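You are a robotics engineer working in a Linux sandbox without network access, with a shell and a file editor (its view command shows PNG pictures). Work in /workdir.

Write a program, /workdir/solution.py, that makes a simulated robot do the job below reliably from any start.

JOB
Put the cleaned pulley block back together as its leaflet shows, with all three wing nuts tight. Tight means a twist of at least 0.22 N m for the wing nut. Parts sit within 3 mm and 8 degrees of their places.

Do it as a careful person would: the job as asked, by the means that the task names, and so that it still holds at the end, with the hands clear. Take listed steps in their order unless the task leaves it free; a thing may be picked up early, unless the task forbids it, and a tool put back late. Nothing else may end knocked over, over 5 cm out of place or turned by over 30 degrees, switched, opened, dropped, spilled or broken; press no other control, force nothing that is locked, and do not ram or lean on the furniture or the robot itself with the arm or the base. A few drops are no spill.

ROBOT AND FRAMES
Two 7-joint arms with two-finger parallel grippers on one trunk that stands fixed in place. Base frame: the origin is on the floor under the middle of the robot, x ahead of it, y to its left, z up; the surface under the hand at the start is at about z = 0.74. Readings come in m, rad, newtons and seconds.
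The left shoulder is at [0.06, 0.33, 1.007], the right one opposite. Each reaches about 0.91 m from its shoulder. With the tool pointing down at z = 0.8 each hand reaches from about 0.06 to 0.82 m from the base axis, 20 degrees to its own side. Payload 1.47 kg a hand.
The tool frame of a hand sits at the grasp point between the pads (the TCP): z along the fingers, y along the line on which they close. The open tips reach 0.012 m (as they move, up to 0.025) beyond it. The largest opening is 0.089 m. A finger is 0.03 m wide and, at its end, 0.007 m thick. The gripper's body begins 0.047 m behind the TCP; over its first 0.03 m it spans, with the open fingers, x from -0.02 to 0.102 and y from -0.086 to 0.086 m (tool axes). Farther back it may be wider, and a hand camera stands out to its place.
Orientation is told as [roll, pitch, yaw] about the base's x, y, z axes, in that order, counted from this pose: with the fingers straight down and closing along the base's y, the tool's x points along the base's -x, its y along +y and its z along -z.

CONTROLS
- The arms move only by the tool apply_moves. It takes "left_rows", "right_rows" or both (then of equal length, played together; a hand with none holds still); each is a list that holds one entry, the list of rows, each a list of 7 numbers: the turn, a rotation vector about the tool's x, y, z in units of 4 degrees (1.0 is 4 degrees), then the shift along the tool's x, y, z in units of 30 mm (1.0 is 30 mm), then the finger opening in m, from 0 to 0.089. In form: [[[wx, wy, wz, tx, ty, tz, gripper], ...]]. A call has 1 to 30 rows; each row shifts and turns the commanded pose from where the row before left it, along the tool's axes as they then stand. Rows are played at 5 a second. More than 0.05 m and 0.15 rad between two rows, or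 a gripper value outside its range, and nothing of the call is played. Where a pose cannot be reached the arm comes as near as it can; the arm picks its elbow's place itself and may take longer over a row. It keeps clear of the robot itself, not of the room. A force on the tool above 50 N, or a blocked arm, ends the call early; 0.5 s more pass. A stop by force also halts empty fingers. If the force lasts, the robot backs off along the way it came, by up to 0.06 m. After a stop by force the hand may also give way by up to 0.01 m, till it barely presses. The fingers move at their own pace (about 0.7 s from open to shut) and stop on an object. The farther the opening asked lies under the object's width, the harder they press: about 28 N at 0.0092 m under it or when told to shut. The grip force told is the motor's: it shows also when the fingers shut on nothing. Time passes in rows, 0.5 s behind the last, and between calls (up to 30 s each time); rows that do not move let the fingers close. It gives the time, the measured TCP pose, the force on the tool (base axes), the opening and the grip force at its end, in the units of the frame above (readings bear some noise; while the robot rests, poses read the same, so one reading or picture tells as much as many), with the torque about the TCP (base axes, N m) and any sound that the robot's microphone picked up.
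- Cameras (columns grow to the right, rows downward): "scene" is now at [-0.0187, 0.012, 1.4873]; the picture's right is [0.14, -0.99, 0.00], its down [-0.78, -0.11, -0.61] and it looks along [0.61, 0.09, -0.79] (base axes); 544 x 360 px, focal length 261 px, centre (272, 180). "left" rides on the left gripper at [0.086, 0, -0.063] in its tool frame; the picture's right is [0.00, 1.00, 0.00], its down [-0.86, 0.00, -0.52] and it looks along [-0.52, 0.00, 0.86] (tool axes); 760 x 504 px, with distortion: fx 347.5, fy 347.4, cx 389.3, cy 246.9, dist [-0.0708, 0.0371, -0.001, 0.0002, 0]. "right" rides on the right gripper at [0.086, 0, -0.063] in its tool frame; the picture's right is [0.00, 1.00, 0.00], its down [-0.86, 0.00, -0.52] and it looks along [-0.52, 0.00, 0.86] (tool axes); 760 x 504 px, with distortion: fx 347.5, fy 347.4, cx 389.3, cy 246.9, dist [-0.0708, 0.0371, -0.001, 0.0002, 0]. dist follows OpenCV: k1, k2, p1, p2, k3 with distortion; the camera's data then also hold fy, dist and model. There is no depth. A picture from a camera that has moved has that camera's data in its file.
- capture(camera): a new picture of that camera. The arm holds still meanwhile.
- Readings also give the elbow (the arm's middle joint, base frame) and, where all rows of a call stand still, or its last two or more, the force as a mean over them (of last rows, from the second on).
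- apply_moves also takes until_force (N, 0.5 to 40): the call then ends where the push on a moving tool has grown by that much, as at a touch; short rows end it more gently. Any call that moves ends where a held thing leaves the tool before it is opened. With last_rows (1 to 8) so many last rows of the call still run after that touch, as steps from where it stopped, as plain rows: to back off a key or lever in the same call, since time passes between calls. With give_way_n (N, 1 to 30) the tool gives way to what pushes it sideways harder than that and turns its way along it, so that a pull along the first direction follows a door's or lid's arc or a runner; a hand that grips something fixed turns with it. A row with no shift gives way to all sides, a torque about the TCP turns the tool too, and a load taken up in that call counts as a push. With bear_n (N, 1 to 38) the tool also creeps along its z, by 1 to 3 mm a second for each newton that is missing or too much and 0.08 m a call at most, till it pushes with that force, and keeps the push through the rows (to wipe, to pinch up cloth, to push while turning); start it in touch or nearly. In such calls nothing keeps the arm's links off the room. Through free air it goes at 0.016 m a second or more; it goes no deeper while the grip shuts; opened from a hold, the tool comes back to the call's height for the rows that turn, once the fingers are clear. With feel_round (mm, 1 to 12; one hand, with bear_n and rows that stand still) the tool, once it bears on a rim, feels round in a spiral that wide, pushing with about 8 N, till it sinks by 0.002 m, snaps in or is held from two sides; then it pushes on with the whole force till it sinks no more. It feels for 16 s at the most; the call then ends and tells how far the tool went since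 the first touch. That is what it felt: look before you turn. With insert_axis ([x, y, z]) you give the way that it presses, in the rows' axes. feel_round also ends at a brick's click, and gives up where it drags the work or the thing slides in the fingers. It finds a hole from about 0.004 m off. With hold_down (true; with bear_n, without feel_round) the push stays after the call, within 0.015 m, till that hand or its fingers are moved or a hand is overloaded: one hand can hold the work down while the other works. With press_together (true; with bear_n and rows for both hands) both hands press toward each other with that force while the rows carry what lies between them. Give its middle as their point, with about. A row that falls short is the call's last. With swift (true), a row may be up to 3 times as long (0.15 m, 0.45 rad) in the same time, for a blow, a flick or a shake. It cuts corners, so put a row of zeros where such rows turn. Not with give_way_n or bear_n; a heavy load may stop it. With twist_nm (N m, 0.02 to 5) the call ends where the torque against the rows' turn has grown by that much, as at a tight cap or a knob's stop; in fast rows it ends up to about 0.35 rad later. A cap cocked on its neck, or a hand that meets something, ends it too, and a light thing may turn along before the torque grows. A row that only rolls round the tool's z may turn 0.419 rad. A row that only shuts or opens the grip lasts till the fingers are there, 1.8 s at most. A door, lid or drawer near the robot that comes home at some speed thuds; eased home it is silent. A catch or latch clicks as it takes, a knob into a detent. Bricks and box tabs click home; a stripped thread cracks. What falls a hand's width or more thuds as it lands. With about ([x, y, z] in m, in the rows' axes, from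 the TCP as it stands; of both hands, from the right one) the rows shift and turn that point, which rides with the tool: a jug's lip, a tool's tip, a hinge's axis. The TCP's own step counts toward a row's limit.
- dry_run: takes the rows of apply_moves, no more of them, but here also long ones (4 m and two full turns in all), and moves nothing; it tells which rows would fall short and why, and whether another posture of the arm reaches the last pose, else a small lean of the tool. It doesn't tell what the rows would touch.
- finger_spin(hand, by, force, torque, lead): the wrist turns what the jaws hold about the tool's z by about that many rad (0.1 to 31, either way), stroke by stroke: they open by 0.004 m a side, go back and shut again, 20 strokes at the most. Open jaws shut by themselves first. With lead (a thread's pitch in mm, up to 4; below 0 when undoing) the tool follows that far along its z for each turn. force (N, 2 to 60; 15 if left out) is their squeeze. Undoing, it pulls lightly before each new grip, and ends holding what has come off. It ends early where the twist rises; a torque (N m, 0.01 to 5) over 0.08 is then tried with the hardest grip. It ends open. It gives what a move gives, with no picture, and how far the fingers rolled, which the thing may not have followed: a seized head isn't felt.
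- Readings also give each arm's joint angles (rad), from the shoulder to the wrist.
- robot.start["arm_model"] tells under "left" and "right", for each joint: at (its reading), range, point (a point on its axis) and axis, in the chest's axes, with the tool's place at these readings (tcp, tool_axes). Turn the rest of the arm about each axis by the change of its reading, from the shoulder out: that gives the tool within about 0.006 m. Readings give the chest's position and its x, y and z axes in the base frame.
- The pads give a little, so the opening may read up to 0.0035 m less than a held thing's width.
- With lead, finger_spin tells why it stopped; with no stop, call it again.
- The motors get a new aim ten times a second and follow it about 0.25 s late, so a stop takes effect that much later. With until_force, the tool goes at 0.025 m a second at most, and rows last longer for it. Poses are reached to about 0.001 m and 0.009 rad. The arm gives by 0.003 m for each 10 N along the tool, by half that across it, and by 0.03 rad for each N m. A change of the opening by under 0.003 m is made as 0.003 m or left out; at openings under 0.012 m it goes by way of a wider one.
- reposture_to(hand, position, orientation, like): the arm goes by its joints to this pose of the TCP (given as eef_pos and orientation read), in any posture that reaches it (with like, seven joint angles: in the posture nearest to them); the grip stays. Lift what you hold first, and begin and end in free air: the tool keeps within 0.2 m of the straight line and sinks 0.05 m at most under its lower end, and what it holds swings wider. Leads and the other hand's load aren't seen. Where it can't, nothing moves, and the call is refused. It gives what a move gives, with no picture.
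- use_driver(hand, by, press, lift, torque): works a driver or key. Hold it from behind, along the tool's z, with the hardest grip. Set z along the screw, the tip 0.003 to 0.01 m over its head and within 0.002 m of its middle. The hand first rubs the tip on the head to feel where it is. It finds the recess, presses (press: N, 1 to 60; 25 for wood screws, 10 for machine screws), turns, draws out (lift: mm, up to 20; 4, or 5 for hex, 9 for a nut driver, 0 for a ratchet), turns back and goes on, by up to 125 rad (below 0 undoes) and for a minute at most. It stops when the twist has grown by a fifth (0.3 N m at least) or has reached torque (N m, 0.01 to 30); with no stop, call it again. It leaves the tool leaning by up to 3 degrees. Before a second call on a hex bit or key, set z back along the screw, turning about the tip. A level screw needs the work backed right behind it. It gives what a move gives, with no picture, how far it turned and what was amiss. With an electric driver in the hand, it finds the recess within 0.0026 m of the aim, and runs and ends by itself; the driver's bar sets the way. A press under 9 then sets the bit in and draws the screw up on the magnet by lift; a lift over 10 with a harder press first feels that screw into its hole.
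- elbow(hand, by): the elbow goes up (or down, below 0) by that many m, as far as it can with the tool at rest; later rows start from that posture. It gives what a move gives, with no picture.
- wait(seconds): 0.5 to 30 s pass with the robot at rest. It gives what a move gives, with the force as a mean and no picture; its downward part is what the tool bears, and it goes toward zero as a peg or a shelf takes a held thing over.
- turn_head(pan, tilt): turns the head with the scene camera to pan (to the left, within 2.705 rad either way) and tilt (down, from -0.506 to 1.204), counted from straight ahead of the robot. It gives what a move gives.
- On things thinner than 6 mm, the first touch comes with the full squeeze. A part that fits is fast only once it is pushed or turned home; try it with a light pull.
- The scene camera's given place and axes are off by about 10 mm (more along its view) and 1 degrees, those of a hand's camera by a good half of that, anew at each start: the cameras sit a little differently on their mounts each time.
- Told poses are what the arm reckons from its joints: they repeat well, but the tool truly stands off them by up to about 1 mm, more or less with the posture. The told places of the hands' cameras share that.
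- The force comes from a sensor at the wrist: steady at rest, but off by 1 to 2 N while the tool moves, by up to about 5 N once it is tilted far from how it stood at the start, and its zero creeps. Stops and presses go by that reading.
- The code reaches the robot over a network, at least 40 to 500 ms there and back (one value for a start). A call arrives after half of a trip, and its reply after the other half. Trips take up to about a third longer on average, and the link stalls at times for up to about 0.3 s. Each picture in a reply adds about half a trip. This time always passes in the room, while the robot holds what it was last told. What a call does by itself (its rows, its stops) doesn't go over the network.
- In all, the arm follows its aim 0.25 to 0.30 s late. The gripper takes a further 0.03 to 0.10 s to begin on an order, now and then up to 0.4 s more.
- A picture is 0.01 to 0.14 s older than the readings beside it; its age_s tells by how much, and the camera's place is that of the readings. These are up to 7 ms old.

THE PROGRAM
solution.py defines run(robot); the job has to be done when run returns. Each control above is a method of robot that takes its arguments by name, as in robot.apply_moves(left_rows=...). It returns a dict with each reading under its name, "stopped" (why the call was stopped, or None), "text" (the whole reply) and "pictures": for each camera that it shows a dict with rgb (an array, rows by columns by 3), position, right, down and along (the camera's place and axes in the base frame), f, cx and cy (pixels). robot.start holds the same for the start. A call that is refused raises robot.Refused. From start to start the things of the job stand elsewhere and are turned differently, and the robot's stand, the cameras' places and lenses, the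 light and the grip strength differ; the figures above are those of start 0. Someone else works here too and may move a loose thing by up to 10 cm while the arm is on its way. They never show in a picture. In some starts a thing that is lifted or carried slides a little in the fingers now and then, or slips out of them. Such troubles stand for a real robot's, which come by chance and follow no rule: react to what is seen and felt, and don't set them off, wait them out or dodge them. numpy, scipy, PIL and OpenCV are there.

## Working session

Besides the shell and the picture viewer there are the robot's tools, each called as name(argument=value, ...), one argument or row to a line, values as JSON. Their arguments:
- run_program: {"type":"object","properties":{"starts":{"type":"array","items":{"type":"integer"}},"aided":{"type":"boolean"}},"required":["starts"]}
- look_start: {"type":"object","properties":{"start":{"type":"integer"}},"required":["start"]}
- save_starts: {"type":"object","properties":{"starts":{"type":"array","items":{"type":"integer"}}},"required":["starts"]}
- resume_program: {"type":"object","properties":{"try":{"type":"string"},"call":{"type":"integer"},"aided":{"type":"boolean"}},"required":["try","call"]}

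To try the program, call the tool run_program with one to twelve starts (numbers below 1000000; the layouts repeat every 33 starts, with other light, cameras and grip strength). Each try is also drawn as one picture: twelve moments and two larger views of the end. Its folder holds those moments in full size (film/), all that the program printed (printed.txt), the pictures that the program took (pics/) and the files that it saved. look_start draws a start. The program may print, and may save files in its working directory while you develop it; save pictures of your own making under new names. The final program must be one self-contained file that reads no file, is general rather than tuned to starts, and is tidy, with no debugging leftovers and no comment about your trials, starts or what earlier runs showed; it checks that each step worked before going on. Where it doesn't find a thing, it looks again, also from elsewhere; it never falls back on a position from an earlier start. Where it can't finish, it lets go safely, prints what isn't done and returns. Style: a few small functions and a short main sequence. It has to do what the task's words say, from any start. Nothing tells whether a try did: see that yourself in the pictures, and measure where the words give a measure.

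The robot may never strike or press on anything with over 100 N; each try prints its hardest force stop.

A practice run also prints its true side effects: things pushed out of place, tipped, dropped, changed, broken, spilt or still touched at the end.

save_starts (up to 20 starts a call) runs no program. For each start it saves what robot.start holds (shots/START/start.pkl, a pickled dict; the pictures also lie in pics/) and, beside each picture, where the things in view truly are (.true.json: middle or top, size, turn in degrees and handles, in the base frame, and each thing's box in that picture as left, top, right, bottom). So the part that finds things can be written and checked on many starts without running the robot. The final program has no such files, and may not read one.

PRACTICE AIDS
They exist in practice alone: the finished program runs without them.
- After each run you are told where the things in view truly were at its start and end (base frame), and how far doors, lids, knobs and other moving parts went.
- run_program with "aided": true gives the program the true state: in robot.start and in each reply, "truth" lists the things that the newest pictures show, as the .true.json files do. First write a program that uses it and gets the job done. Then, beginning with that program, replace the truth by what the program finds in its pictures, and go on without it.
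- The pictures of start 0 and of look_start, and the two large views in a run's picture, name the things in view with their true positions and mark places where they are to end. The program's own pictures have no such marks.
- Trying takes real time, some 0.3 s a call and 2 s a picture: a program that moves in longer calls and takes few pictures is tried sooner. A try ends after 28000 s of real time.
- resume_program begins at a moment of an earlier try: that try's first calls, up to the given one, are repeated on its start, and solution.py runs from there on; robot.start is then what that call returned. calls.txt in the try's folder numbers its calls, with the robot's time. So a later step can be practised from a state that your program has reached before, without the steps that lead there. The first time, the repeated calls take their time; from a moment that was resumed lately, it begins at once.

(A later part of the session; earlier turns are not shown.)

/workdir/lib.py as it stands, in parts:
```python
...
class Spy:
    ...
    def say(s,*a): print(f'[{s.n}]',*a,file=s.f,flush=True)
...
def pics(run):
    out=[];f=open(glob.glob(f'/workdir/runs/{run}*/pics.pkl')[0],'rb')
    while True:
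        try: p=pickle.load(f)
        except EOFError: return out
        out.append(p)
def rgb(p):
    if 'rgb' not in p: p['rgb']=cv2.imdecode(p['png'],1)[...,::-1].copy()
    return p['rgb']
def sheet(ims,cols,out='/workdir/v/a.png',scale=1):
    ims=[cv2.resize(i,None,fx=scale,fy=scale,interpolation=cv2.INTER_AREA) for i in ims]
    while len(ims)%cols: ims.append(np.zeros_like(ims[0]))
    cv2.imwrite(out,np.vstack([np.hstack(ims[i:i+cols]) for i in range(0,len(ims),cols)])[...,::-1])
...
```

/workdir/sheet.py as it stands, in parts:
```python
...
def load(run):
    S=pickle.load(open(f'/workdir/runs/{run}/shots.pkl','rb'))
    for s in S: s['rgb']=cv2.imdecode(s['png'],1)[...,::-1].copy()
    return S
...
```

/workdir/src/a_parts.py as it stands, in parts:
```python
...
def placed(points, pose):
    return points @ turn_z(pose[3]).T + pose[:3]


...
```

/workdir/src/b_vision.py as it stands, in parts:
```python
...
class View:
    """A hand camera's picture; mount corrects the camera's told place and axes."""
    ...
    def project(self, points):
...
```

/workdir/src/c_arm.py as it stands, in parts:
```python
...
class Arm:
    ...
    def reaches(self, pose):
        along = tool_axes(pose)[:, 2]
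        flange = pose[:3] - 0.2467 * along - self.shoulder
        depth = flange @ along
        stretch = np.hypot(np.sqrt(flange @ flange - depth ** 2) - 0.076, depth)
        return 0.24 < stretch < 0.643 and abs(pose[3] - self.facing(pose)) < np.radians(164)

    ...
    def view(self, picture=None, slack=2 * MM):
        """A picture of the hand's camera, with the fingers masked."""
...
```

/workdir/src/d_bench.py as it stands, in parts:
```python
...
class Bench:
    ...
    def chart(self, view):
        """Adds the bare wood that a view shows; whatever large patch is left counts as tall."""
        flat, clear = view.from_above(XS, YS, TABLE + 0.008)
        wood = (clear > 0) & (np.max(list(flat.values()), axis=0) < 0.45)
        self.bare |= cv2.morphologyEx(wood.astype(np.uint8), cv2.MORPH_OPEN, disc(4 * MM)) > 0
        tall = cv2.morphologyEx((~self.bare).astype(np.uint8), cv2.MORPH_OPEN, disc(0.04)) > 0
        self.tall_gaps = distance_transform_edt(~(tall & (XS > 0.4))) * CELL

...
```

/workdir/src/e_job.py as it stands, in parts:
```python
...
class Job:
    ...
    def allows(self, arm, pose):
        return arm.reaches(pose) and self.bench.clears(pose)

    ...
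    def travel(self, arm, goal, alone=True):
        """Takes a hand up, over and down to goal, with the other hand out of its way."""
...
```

```bash
cd /workdir && ./lg 010; grep -B1 repos runs/010*/log.txt | cut -c1-260
```

```text
[28] mount right [  2.99   0.56  -0.76 -11.77  -4.6  -11.18] [ 573.47  -27.39  740.   -171.57]
[30] seen cheek plate right lean 0.0 [ 573.47  -27.39  740.   -171.57] [ 573.47  -27.39  740.   -171.57] 0.72 [ 573.61  -27.61  740.   -171.6 ] 0.94
[31] dbg [-0.51 -0.06 -0.2  -3.96 -0.58 -2.07]
[32] dbg [-0.71  0.04 -0.5   0.    0.    1.93]
[33] at grasp False [-0.11  0.04  0.5   0.11  0.  ]
[34] gripped 0.012 [-0.01  0.04  0.8   0.11  0.  ]
[35] site [430. -80. 740.   0.]
[37] down True [-0.5   0.14  0.8  -0.21  0.  ]
[56] mount left [ 1.49  3.61 -7.35  7.78 10.23  1.22] [430.71 -79.43 740.    -0.33] [0.31 0.48 0.29]
[74] mount right [  2.98   0.72  -0.77 -11.3   -4.8   -9.65] [429.62 -79.83 740.    -0.33] [0.05 0.55 0.04]
[77] seen collar right lean 0.0 [408. -12. 740. -39.] [407.5 -11.5 740.  -39. ] 0.87 [407.48 -11.56 740.   -39.  ] 0.99
[78] dbg [ 0.19 -0.29 -0.05  1.68  3.19 -1.92]
[79] dbg [-0.01  0.11 -0.25  1.68  3.19 -1.92]
[80] at grasp False [-0.11 -0.29 -0.55  0.    0.11]
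[81] gripped 0.0192 [ 0.09 -0.39  1.05 -0.11  0.11]
[83] in hand [-1.18 -0.24  0.    0.  ] 0.82
[85] block [ 0.4 -0.4  0.   0.3] 0.6 [ 0.06 -0.21  0.   -0.22] 0.78 cheek [ 0.05  0.07  0.   -0.04] 0.96
[87] in hand [-0.91  0.08  0.    0.  ] 1.0
[87] dbg [ 0.01  0.31  0.06 -0.02 -3.    2.97]
[88] dbg [ 0.11  0.06  0.27 -0.02 -3.    2.97]
[89] entry False [-0.09  0.26 51.97  0.11 -0.34]
[90] seat True 5 [ 0.71  0.46  5.87  0.11 -0.34]
[94] seen spacer right lean 0.0 [ 343.  203.  740. -127.] [ 344.5  203.   740.  -127. ] 0.81 [ 343.77  203.11  740.   -127.  ] 0.88
[95] dbg [ 0.78 -0.23  0.44  1.99 -0.24 -0.03]
[96] dbg [-0.12 -0.23 -0.06  1.99 -0.24 -0.03]
[97] at grasp False [ 0.08 -0.23  0.14 -0.12  0.11]
[98] gripped 0.016 [ 0.08 -0.23  0.34 -0.    0.11]
[100] in hand [-0.05 -0.17  0.    0.  ] 0.53
[102] block [0.4 0.  0.  0. ] 0.64 [ 0.15 -0.2   0.    0.13] 0.93 cheek [0.22 0.04 0.   0.13] 0.93
[104] in hand [ 0.34 -0.1   0.    0.  ] 0.53
[104] dbg [-0.36 -0.47 -0.2  -0.03 -4.   -1.25]
[105] dbg [-0.19 -0.05  0.08 -0.03 -4.    0.75]
[106] entry False [ 0.31  0.15 51.98 -0.07  0.23]
[107] seat True 5 [ 0.51  0.05  5.38  0.04 -0.29]
[112] seen bush left lean 0.0 [572. 350. 740. -41.] [572.5 350.5 740.  -41. ] 0.9 [572.42 350.65 740.   -41.  ] 0.88
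[113] dbg [-0.05 -0.22 -0.13 -1.78 -3.14  5.39]
[114] dbg [ 0.25  0.18  0.57 -1.92 -1.14  3.39]
[115] at grasp False [ 0.25  0.18 -0.23 -0.32  0.11]
[116] gripped 0.0 [ 0.05  0.38 -0.13 -0.21  0.11]
[118] in hand [0. 0. 0. 0.] 0.0
[120] block [1.2 0.8 0.  0. ] 0.57 [1.09 0.32 0.   0.25] 0.92 cheek [1.08 0.54 0.   0.21] 0.91
[122] in hand [0. 0. 0. 0.] 0.0
[122] dbg [-0.27 -0.11 -0.76  0.01  3.   -0.59]
[123] dbg [ 0.3  -0.44 -0.31  0.01  3.   -0.59]
[124] entry True [ 0.4  -0.04 56.89 -0.03 -0.17]
[130] seen sheave left lean 0.0 [474.  67. 740.  86.] [474.92  67.92 740.    86.  ] 0.9 [475.39  67.65 740.    86.  ] 0.99
[131] dbg [-0.95  0.16 -0.04 -4.99  0.34  3.02]
[132] dbg [-0.65  0.16  0.06 -4.99  0.34  3.02]
[133] at grasp False [ 0.45  0.26  0.06  0.17 -0.23]
[134] gripped 0.056 [ 0.25  0.26  0.26 -0.11 -0.23]
[136] in hand [-0.81 -0.05  0.    0.  ] 0.84
[138] block [ 0.4  -0.4   0.   -0.59] 0.28 [ 0.15 -0.38  0.    0.5 ] 0.89 cheek [ 0.16 -0.07  0.   -0.04] 0.86
[140] in hand [-0.91 -0.45  0.    0.  ] 0.5
[140] dbg [-0.23 -0.43 -0.33 -2.98 -3.02 -0.16]
[141] dbg [ 0.71  0.17 -0.46 -2.98 -3.02 -0.16]
[142] entry False [-0.29 -0.13 52.34 -0.01  0.17]
[143] seat True 5 [ 0.11 -0.13  6.44 -0.01  0.17]
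[147] seen hook left lean 0.0 [602.25 183.45 740.   273.  ] [603.45 183.45 740.   273.  ] 0.9 [604.17 183.78 740.   271.78] 0.69
[148] dbg [-0.28 -0.6   0.06  1.87  4.06  2.13]
[149] dbg [ 0.02  0.1  -0.34  1.87  4.06  2.13]
[150] at grasp False [0.42 0.8  0.56 0.12 0.  ]
[151] gripped 0.024 [ 0.22 -0.2  -0.04  0.01 -0.11]
[153] in hand [0.01 0.22 0.   0.46] 0.4
[155] block [ 0.    0.4   0.   -0.59] 0.51 [-0.18  0.14  0.   -0.4 ] 0.8 cheek [-0.12  0.2   0.   -0.7 ] 0.45
[157] in hand [-0.16 -0.01  0.    0.42] 0.42
[157] dbg [-0.08 -0.24  0.39 -3.   -1.99 -2.35]
[158] dbg [-0.07  0.21  0.07 -3.   -2.   -0.35]
[159] entry False [ 0.03  0.21 51.47 -0.02  0.11]
[160] seat False 17 [ 0.53  0.01 17.07 -0.02  0.  ]
[165] seen middle plate right lean 0.0 [ 577.65 -151.54  754.    -93.  ] [ 577.65 -150.34  754.    -93.  ] 0.9 [ 577.24 -150.99  754.    -92.7 ] 0.95
[166] dbg [-1.11  0.1  -0.65  2.24  4.9  -1.14]
[167] dbg [ 0.69 -0.2  -0.25  2.24  4.9  -1.14]
[168] at grasp False [-0.31 -0.3  -0.65 -0.07  0.11]
[169] gripped 0.0596 [-0.11  0.1  -0.15  0.11 -0.23]
[171] in hand [ 0.14 -0.02  0.    0.31] 0.89
[173] block [-0.4 -1.2  0.   0. ] 0.4 [-1.12 -0.64  0.   -0.37] 0.8 cheek [-0.94 -0.47  0.   -0.33] 0.71
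[175] in hand [-0.04 -0.08  0.    0.45] 0.71
[175] dbg [-0.2   0.31  0.21 -2.04 -4.98 -0.88]
[176] dbg [ 0.13  0.18  0.06 -2.04 -4.98 -0.88]
[177] entry False [ 0.03 -0.02 51.96 -0.05 -0.29]
[178] seat True 23 [ 0.53  0.08 22.56 -0.05 -0.29]
[185] seen spacer left lean 0.0 [551. 115. 740. -68.] [552.5 115.5 740.  -68. ] 0.9 [552.01 115.78 740.   -68.  ] 1.0
[186] dbg [-0.11 -0.02 -0.    0.25 -1.98  3.03]
[187] dbg [ 0.49 -0.52  0.4  -1.74 -2.23  3.03]
[188] at grasp False [-0.01 -0.32  0.5   0.17  0.11]
[189] gripped 0.0156 [-0.11 -0.42  0.4   0.17  0.11]
[191] in hand [0.63 0.14 0.   0.  ] 0.5
[193] block [ 1.6  0.8  0.  -0.3] 0.44 [0.88 0.73 0.   0.03] 0.75 cheek [ 1.63  0.76  0.   -0.05] 0.3
[195] in hand [ 0.17 -0.39  0.    0.  ] 0.58
[195] dbg [-0.23  0.26 -0.74  0.02  2.   -1.32]
[196] dbg [ 0.24  0.23  0.36 -1.98  2.02 -1.32]
[197] entry False [ 0.24  0.13 52.36 -0.08 -0.11]
[198] seat False 27 [ 0.84 -0.37 27.36 -0.08 -0.11]
[202] seen bush left lean 0.0 [ 584.  250.  740. -171.] [ 584.5  251.   740.  -171. ] 0.89 [ 584.57  251.17  740.   -171.  ] 0.9
[203] dbg [-0.23 -0.4  -0.06  0.    0.    1.92]
[204] dbg [-0.33  0.8   0.34  0.    0.    1.92]
[205] at grasp False [-0.33 -0.3   0.04  0.11  0.  ]
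[206] gripped 0.0184 [-0.13 -0.1   0.34  0.11  0.  ]
[208] in hand [ 0.36 -0.19  0.    0.  ] 0.25
[210] block [ 0.4  -0.8   0.    0.59] 0.41 [-0.05 -0.12  0.    0.11] 0.86 cheek [ 0.79  0.14  0.   -0.35] 0.33
[212] in hand [-0.05 -0.45  0.    0.  ] 0.54
[212] dbg [-0.37  0.34 -0.81 -4.01 -1.98 -0.33]
[213] dbg [ 0.14  0.11 -0.4   4.99 -2.03 -0.32]
[214] entry False [ 0.44 -0.09 51.5  -0.02  0.11]
[215] seat True 27 [ 0.44 -0.19 26.8  -0.08  0.11]
[219] seen sheave left lean 0.0 [ 493.  456.  740. -153.] [ 493.    456.92  740.   -153.  ] 0.89 [ 493.24  456.68  740.   -153.  ] 0.97
[220] dbg [-0.38  0.45  0.58 -1.84  3.1  -0.44]
[221] dbg [-0.28 -0.05  0.08 -1.84  3.1  -0.44]
[222] at grasp False [ 0.12 -0.05  0.48 -0.03  0.11]
[223] gripped 0.056 [ 0.32 -0.05  0.58 -0.03  0.  ]
[225] in hand [-0.57 -0.3   0.    0.  ] 0.75
[227] block [ 1.2   5.6   0.   -6.51] 0.36 [ 0.61  5.97  0.   -6.24] 0.45 cheek [ 0.14  0.39  0.   -0.37] 0.37
[229] in hand [-0.24 -0.18  0.    0.  ] 0.78
[229] dbg [ 0.19  0.24 -1.16  0.    0.    4.62]
[230] dbg [ 0.4  -0.1  -0.1   0.    0.    4.62]
[231] entry False [ 0.2   0.1  51.7   0.26  0.  ]
[232] seat True 27 [ 0.2  -1.5  44.7  -0.48  0.  ]
[236] block [ 0.   -1.2   0.    1.18] 0.49 [ 0.13 -0.41  0.    0.71] 0.46 cheek [-0.43 -5.73  0.    6.2 ] 0.28
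[127]     apply l 5  [0.4307, -0.0809, 0.9501] [0.0, -0.1, 179.8] F [0.0, 0.2, 0.1] M [-0.05, -0.02, 0.02] w 0.0268 0.0 q [2.95, -1.03, -1.53, 1.64, -1.03, 1.57, 1.45] t 291.5 
[128]     repos l  {'hand': 'left', 'position': [0.43114926985224683, -0.08036470604558091, 0.9502184225485352], 'like': [np.float64(0.8356561296380365), np.float64(-1.035), 0, np.float64(1.641), 0, np.float64(1.567), np.float64(0.8326536021334032)], 'orientat
--
[181]     apply r 5  [0.421, -0.0817, 0.9501] [-0.2, 0.1, 179.5] F [0.0, 0.1, 0.3] M [-0.01, -0.01, -0.03] w 0.068 0.0 q [1.84, -0.24, -1.17, 2.18, -0.25, 1.06, 0.81] t 409.0 
[182]     repos r  {'hand': 'right', 'position': [0.4210522386263934, -0.08101600278635533, 0.9499791757418441], 'like': [np.float64(0.6035286698631683), np.float64(-0.236), 0, np.float64(2.182), 0, np.float64(1.063), np.float64(0.6112419458229845)], 'orientat
```

```bash
cd /workdir && cat > t6.py <<'EOF'
from lib import *
P={p['n']:p for p in pics('010')}
sheet([rgb(P[i]) for i in (112,118,138,155,173,193,210,227,236)],3,scale=0.8)
EOF
python3 t6.py; sed -n '/^\[11[0-8]\]/p' runs/010*/log.txt | cut -c1-220
```

```text
[110]     apply r 23  [0.4198, -0.4404, 1.0199] [-0.3, 0.0, -90.0] F [-0.2, 0.0, -0.3] M [0.01, -0.02, -0.01] w 0.024 0.0 q [1.09, -0.84, -1.0, 2.18, -0.68, 1.53, -1.25] t 259.4 
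[111]     apply l 12  [0.5677, 0.4082, 0.8614] [-0.3, 20.2, 94.0] F [-0.2, -0.3, 0.1] M [0.04, -0.04, 0.02] w 0.0888 0.0 q [1.73, -1.55, -1.41, 1.87, -1.2, 1.53, -1.01] t 262.7 
[112]    pic 38
[112] seen bush left lean 0.0 [572. 350. 740. -41.] [572.5 350.5 740.  -41. ] 0.9 [572.42 350.65 740.   -41.  ] 0.88
[113]     apply l 10  [0.572, 0.35, 0.798] [-0.2, 0.1, 94.3] F [0.0, 0.5, 0.0] M [-0.07, -0.03, 0.01] w 0.0308 0.1 q [1.94, -1.42, -1.57, 1.96, -1.43, 1.51, -0.74] t 266.1 
[113] dbg [-0.05 -0.22 -0.13 -1.78 -3.14  5.39]
[114]     apply l 4 {'until_force': 6} [0.5723, 0.3504, 0.7807] [-0.1, 0.1, 94.2] F [-0.5, 0.3, 0.2] M [-0.06, -0.09, 0.02] w 0.0308 0.0 q [1.94, -1.43, -1.6, 1.96, -1.45, 1.49, -0.74] t 267.8 
[114] dbg [ 0.25  0.18  0.57 -1.92 -1.14  3.39]
[115]     apply l 3 {'until_force': 6} [0.5723, 0.3504, 0.7679] [-0.1, 0.1, 93.7] F [0.0, 0.2, 0.0] M [-0.04, -0.02, 0.01] w 0.0308 0.1 q [1.95, -1.44, -1.63, 1.96, -1.48, 1.47, -0.75] t 269.2 
[115] at grasp False [ 0.25  0.18 -0.23 -0.32  0.11]
[116]     apply l 2  [0.5721, 0.3506, 0.768] [-0.1, 0.1, 93.8] F [-0.2, 0.1, 0.6] M [-0.03, -0.05, 0.02] w 0.0 22.9 q [1.94, -1.44, -1.63, 1.96, -1.47, 1.47, -0.75] t 270.4 
[116] gripped 0.0 [ 0.05  0.38 -0.13 -0.21  0.11]
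[117]     apply l 5  [0.5716, 0.35, 0.8029] [-0.1, 0.1, 93.8] F [-0.3, 0.4, -0.4] M [-0.07, -0.06, 0.01] w 0.0 22.6 q [1.94, -1.41, -1.56, 1.96, -1.42, 1.52, -0.75] t 272.3 
[118]    pic 39
[118] in hand [0. 0. 0. 0.] 0.0
```

View /workdir/v/a.png

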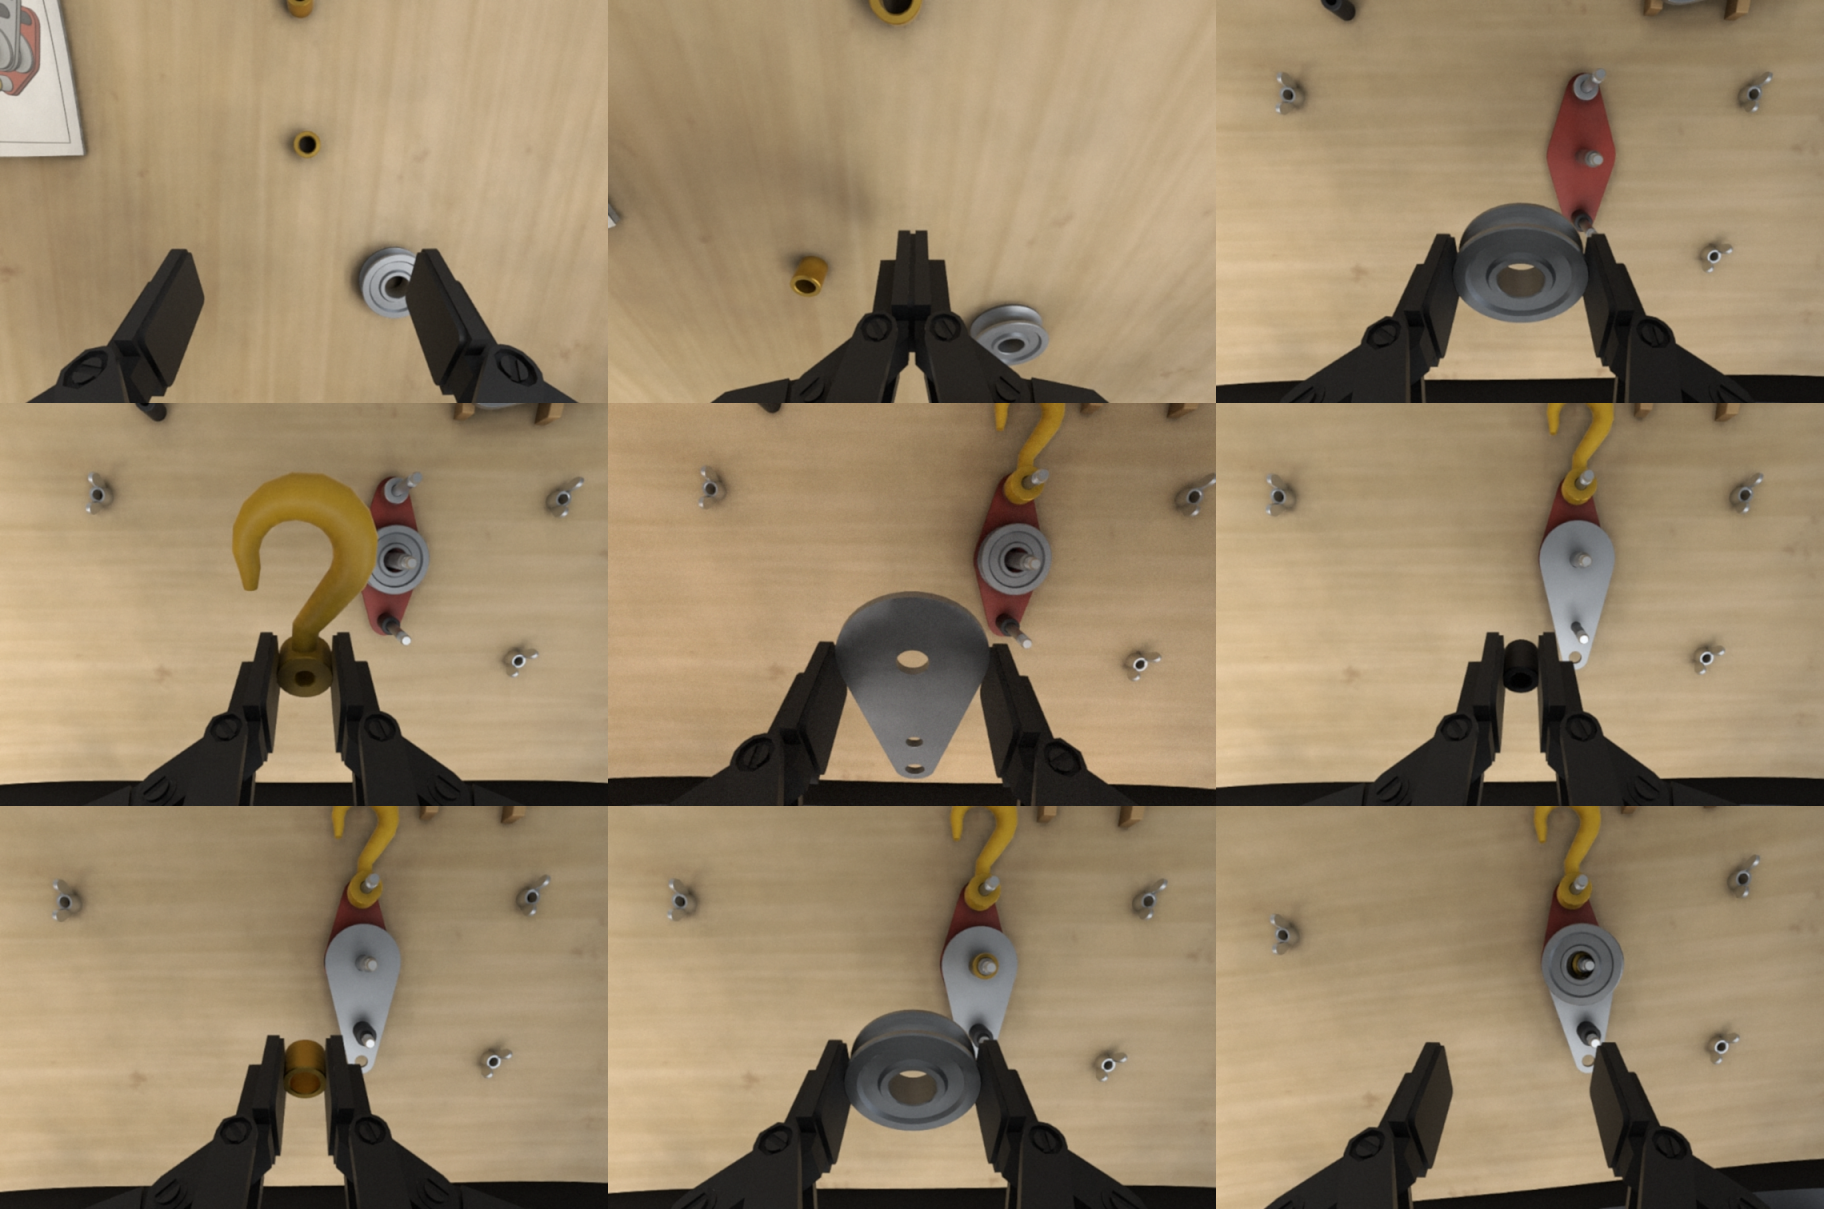

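```bash
cd /workdir && sed -n '/^\[12[789]\]/p;/^\[18[123]\]/p' runs/010*/log.txt | sed 's/{.*}//' | cut -c1-220; cat > t6.py <<'EOF'
from lib import *
P={p['n']:p for p in pics('010')}
st=pickle.load(open('runs/010_start0/state.pkl','rb'));M={'left':st[1][0][0],'right':st[1][1][0]}
ims=[]
for n in (85,102,155,173,193,210,227,236):
    p=P[n];rgb(p);v=View(p,M[p['hand']]);pose=np.array([.4302,-.0797,TABLE,-.005])
    col=[]
    for src in (0,1):
      for x in (55,0,-55):
        c=placed(np.array([x*MM,0,0.06]),pose);g=np.linspace(-.011,.011,150)
        px=v.project(np.stack(np.meshgrid(c[0]+g,c[1]+g,c[2]),-1)[:,:,0]).astype(np.float32)
        im=cv2.remap(p['rgb'],px,None,cv2.INTER_CUBIC) if src==0 else np.repeat(np.clip(cv2.remap(v.layers['grey'],px,None,cv2.INTER_CUBIC)*80+40,0,255).astype(np.uint8)[...,None],3,2)
        col.append(im)
    ims.append(np.vstack(col))
sheet(ims,8,scale=1.3)
EOF
python3 t6.py
```

```text
[127]     apply l 5  [0.4307, -0.0809, 0.9501] [0.0, -0.1, 179.8] F [0.0, 0.2, 0.1] M [-0.05, -0.02, 0.02] w 0.0268 0.0 q [2.95, -1.03, -1.53, 1.64, -1.03, 1.57, 1.45] t 291.5 
[128]     repos l   [0.4317, -0.0806, 0.9502] [-0.1, 0.0, 179.8] F [-0.2, 0.3, 0.0] M [-0.05, -0.04, 0.02] w 0.0268 0.0 q [0.81, 0.29, 0.03, 1.72, -0.01, 1.13, 0.84] t 295.0 
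[129]     apply l 22  [0.4774, 0.1255, 0.8607] [-0.1, 19.9, 85.8] F [0.1, -0.4, 0.7] M [0.08, -0.01, 0.01] w 0.0876 0.1 q [0.4, 0.09, -0.06, 2.3, 0.53, 0.72, -1.7] t 300.3 
[181]     apply r 5  [0.421, -0.0817, 0.9501] [-0.2, 0.1, 179.5] F [0.0, 0.1, 0.3] M [-0.01, -0.01, -0.03] w 0.068 0.0 q [1.84, -0.24, -1.17, 2.18, -0.25, 1.06, 0.81] t 409.0 
[182]     repos r   [0.4209, -0.0806, 0.9501] [0.2, 0.0, 179.4] F [-0.1, 0.2, 0.0] M [0.0, -0.02, -0.02] w 0.068 0.1 q [0.49, -0.08, 0.11, 2.18, 0.01, 1.04, 0.61] t 411.6 
[183]     apply r 19  [0.4206, -0.4411, 1.0184] [0.0, 0.5, -89.7] F [-0.1, 0.3, 0.2] M [-0.03, -0.02, -0.01] w 0.068 0.1 q [0.37, -0.41, -0.58, 2.22, -0.22, 1.28, -1.68] t 416.3 
```

View /workdir/v/a.png

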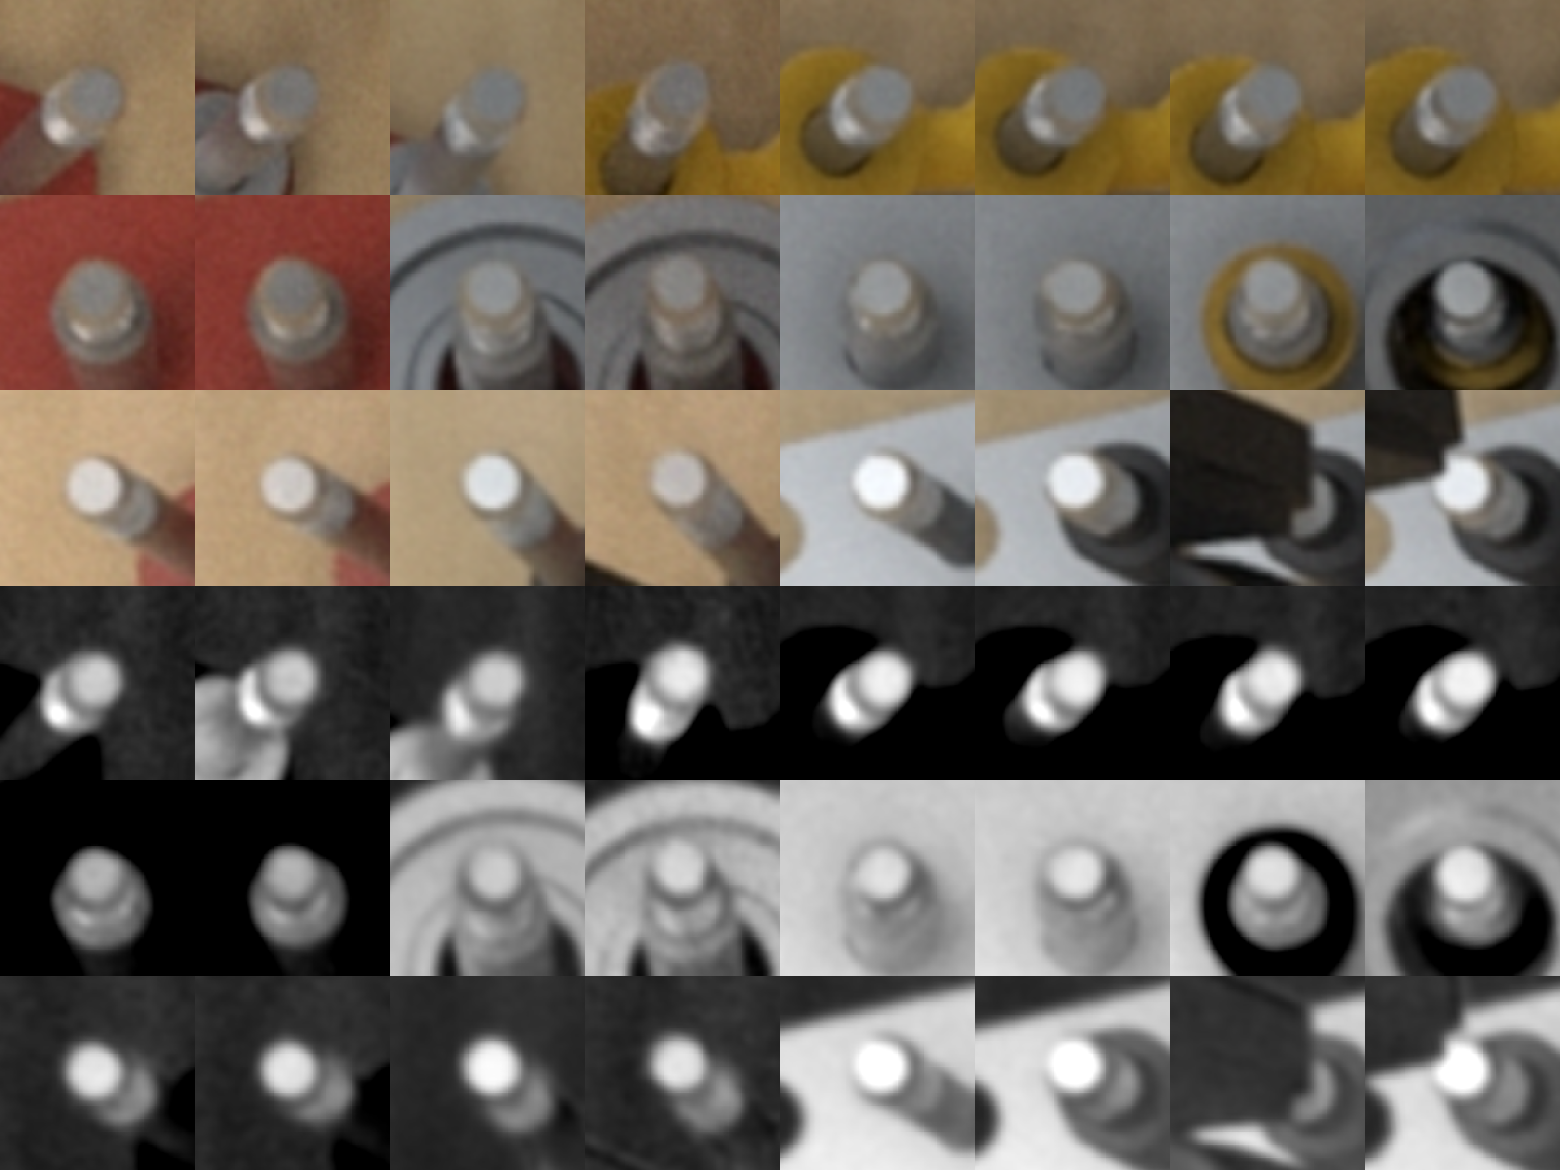

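```bash
cd /workdir && cp solution.py exp1.py && cat > solution.py <<'EOF'
import sys; sys.path.insert(0,'/workdir')
from lib import *
def run(robot):
    spy=Spy(robot);say=spy.say;job=Job(spy);B=job.bench
    for arm,ys in zip(job.arms,((-0.04,0.13,0.30),(0.04,-0.13))):
        for i,y in enumerate(ys):
            for x in (0.46,0.64)[::1 if i%2==0 else -1]:
                pose=np.array([x,y+arm.sign*0.086,0.98,arm.sign*np.pi/2,0])
                say('ok',job.allows(arm,pose),arm.reaches(pose))
                while not arm.reaches(pose): pose[0]-=0.01
                job.travel(arm,pose);B.chart(arm.view(slack=8*MM))
EOF
```

```text
(no output)
```

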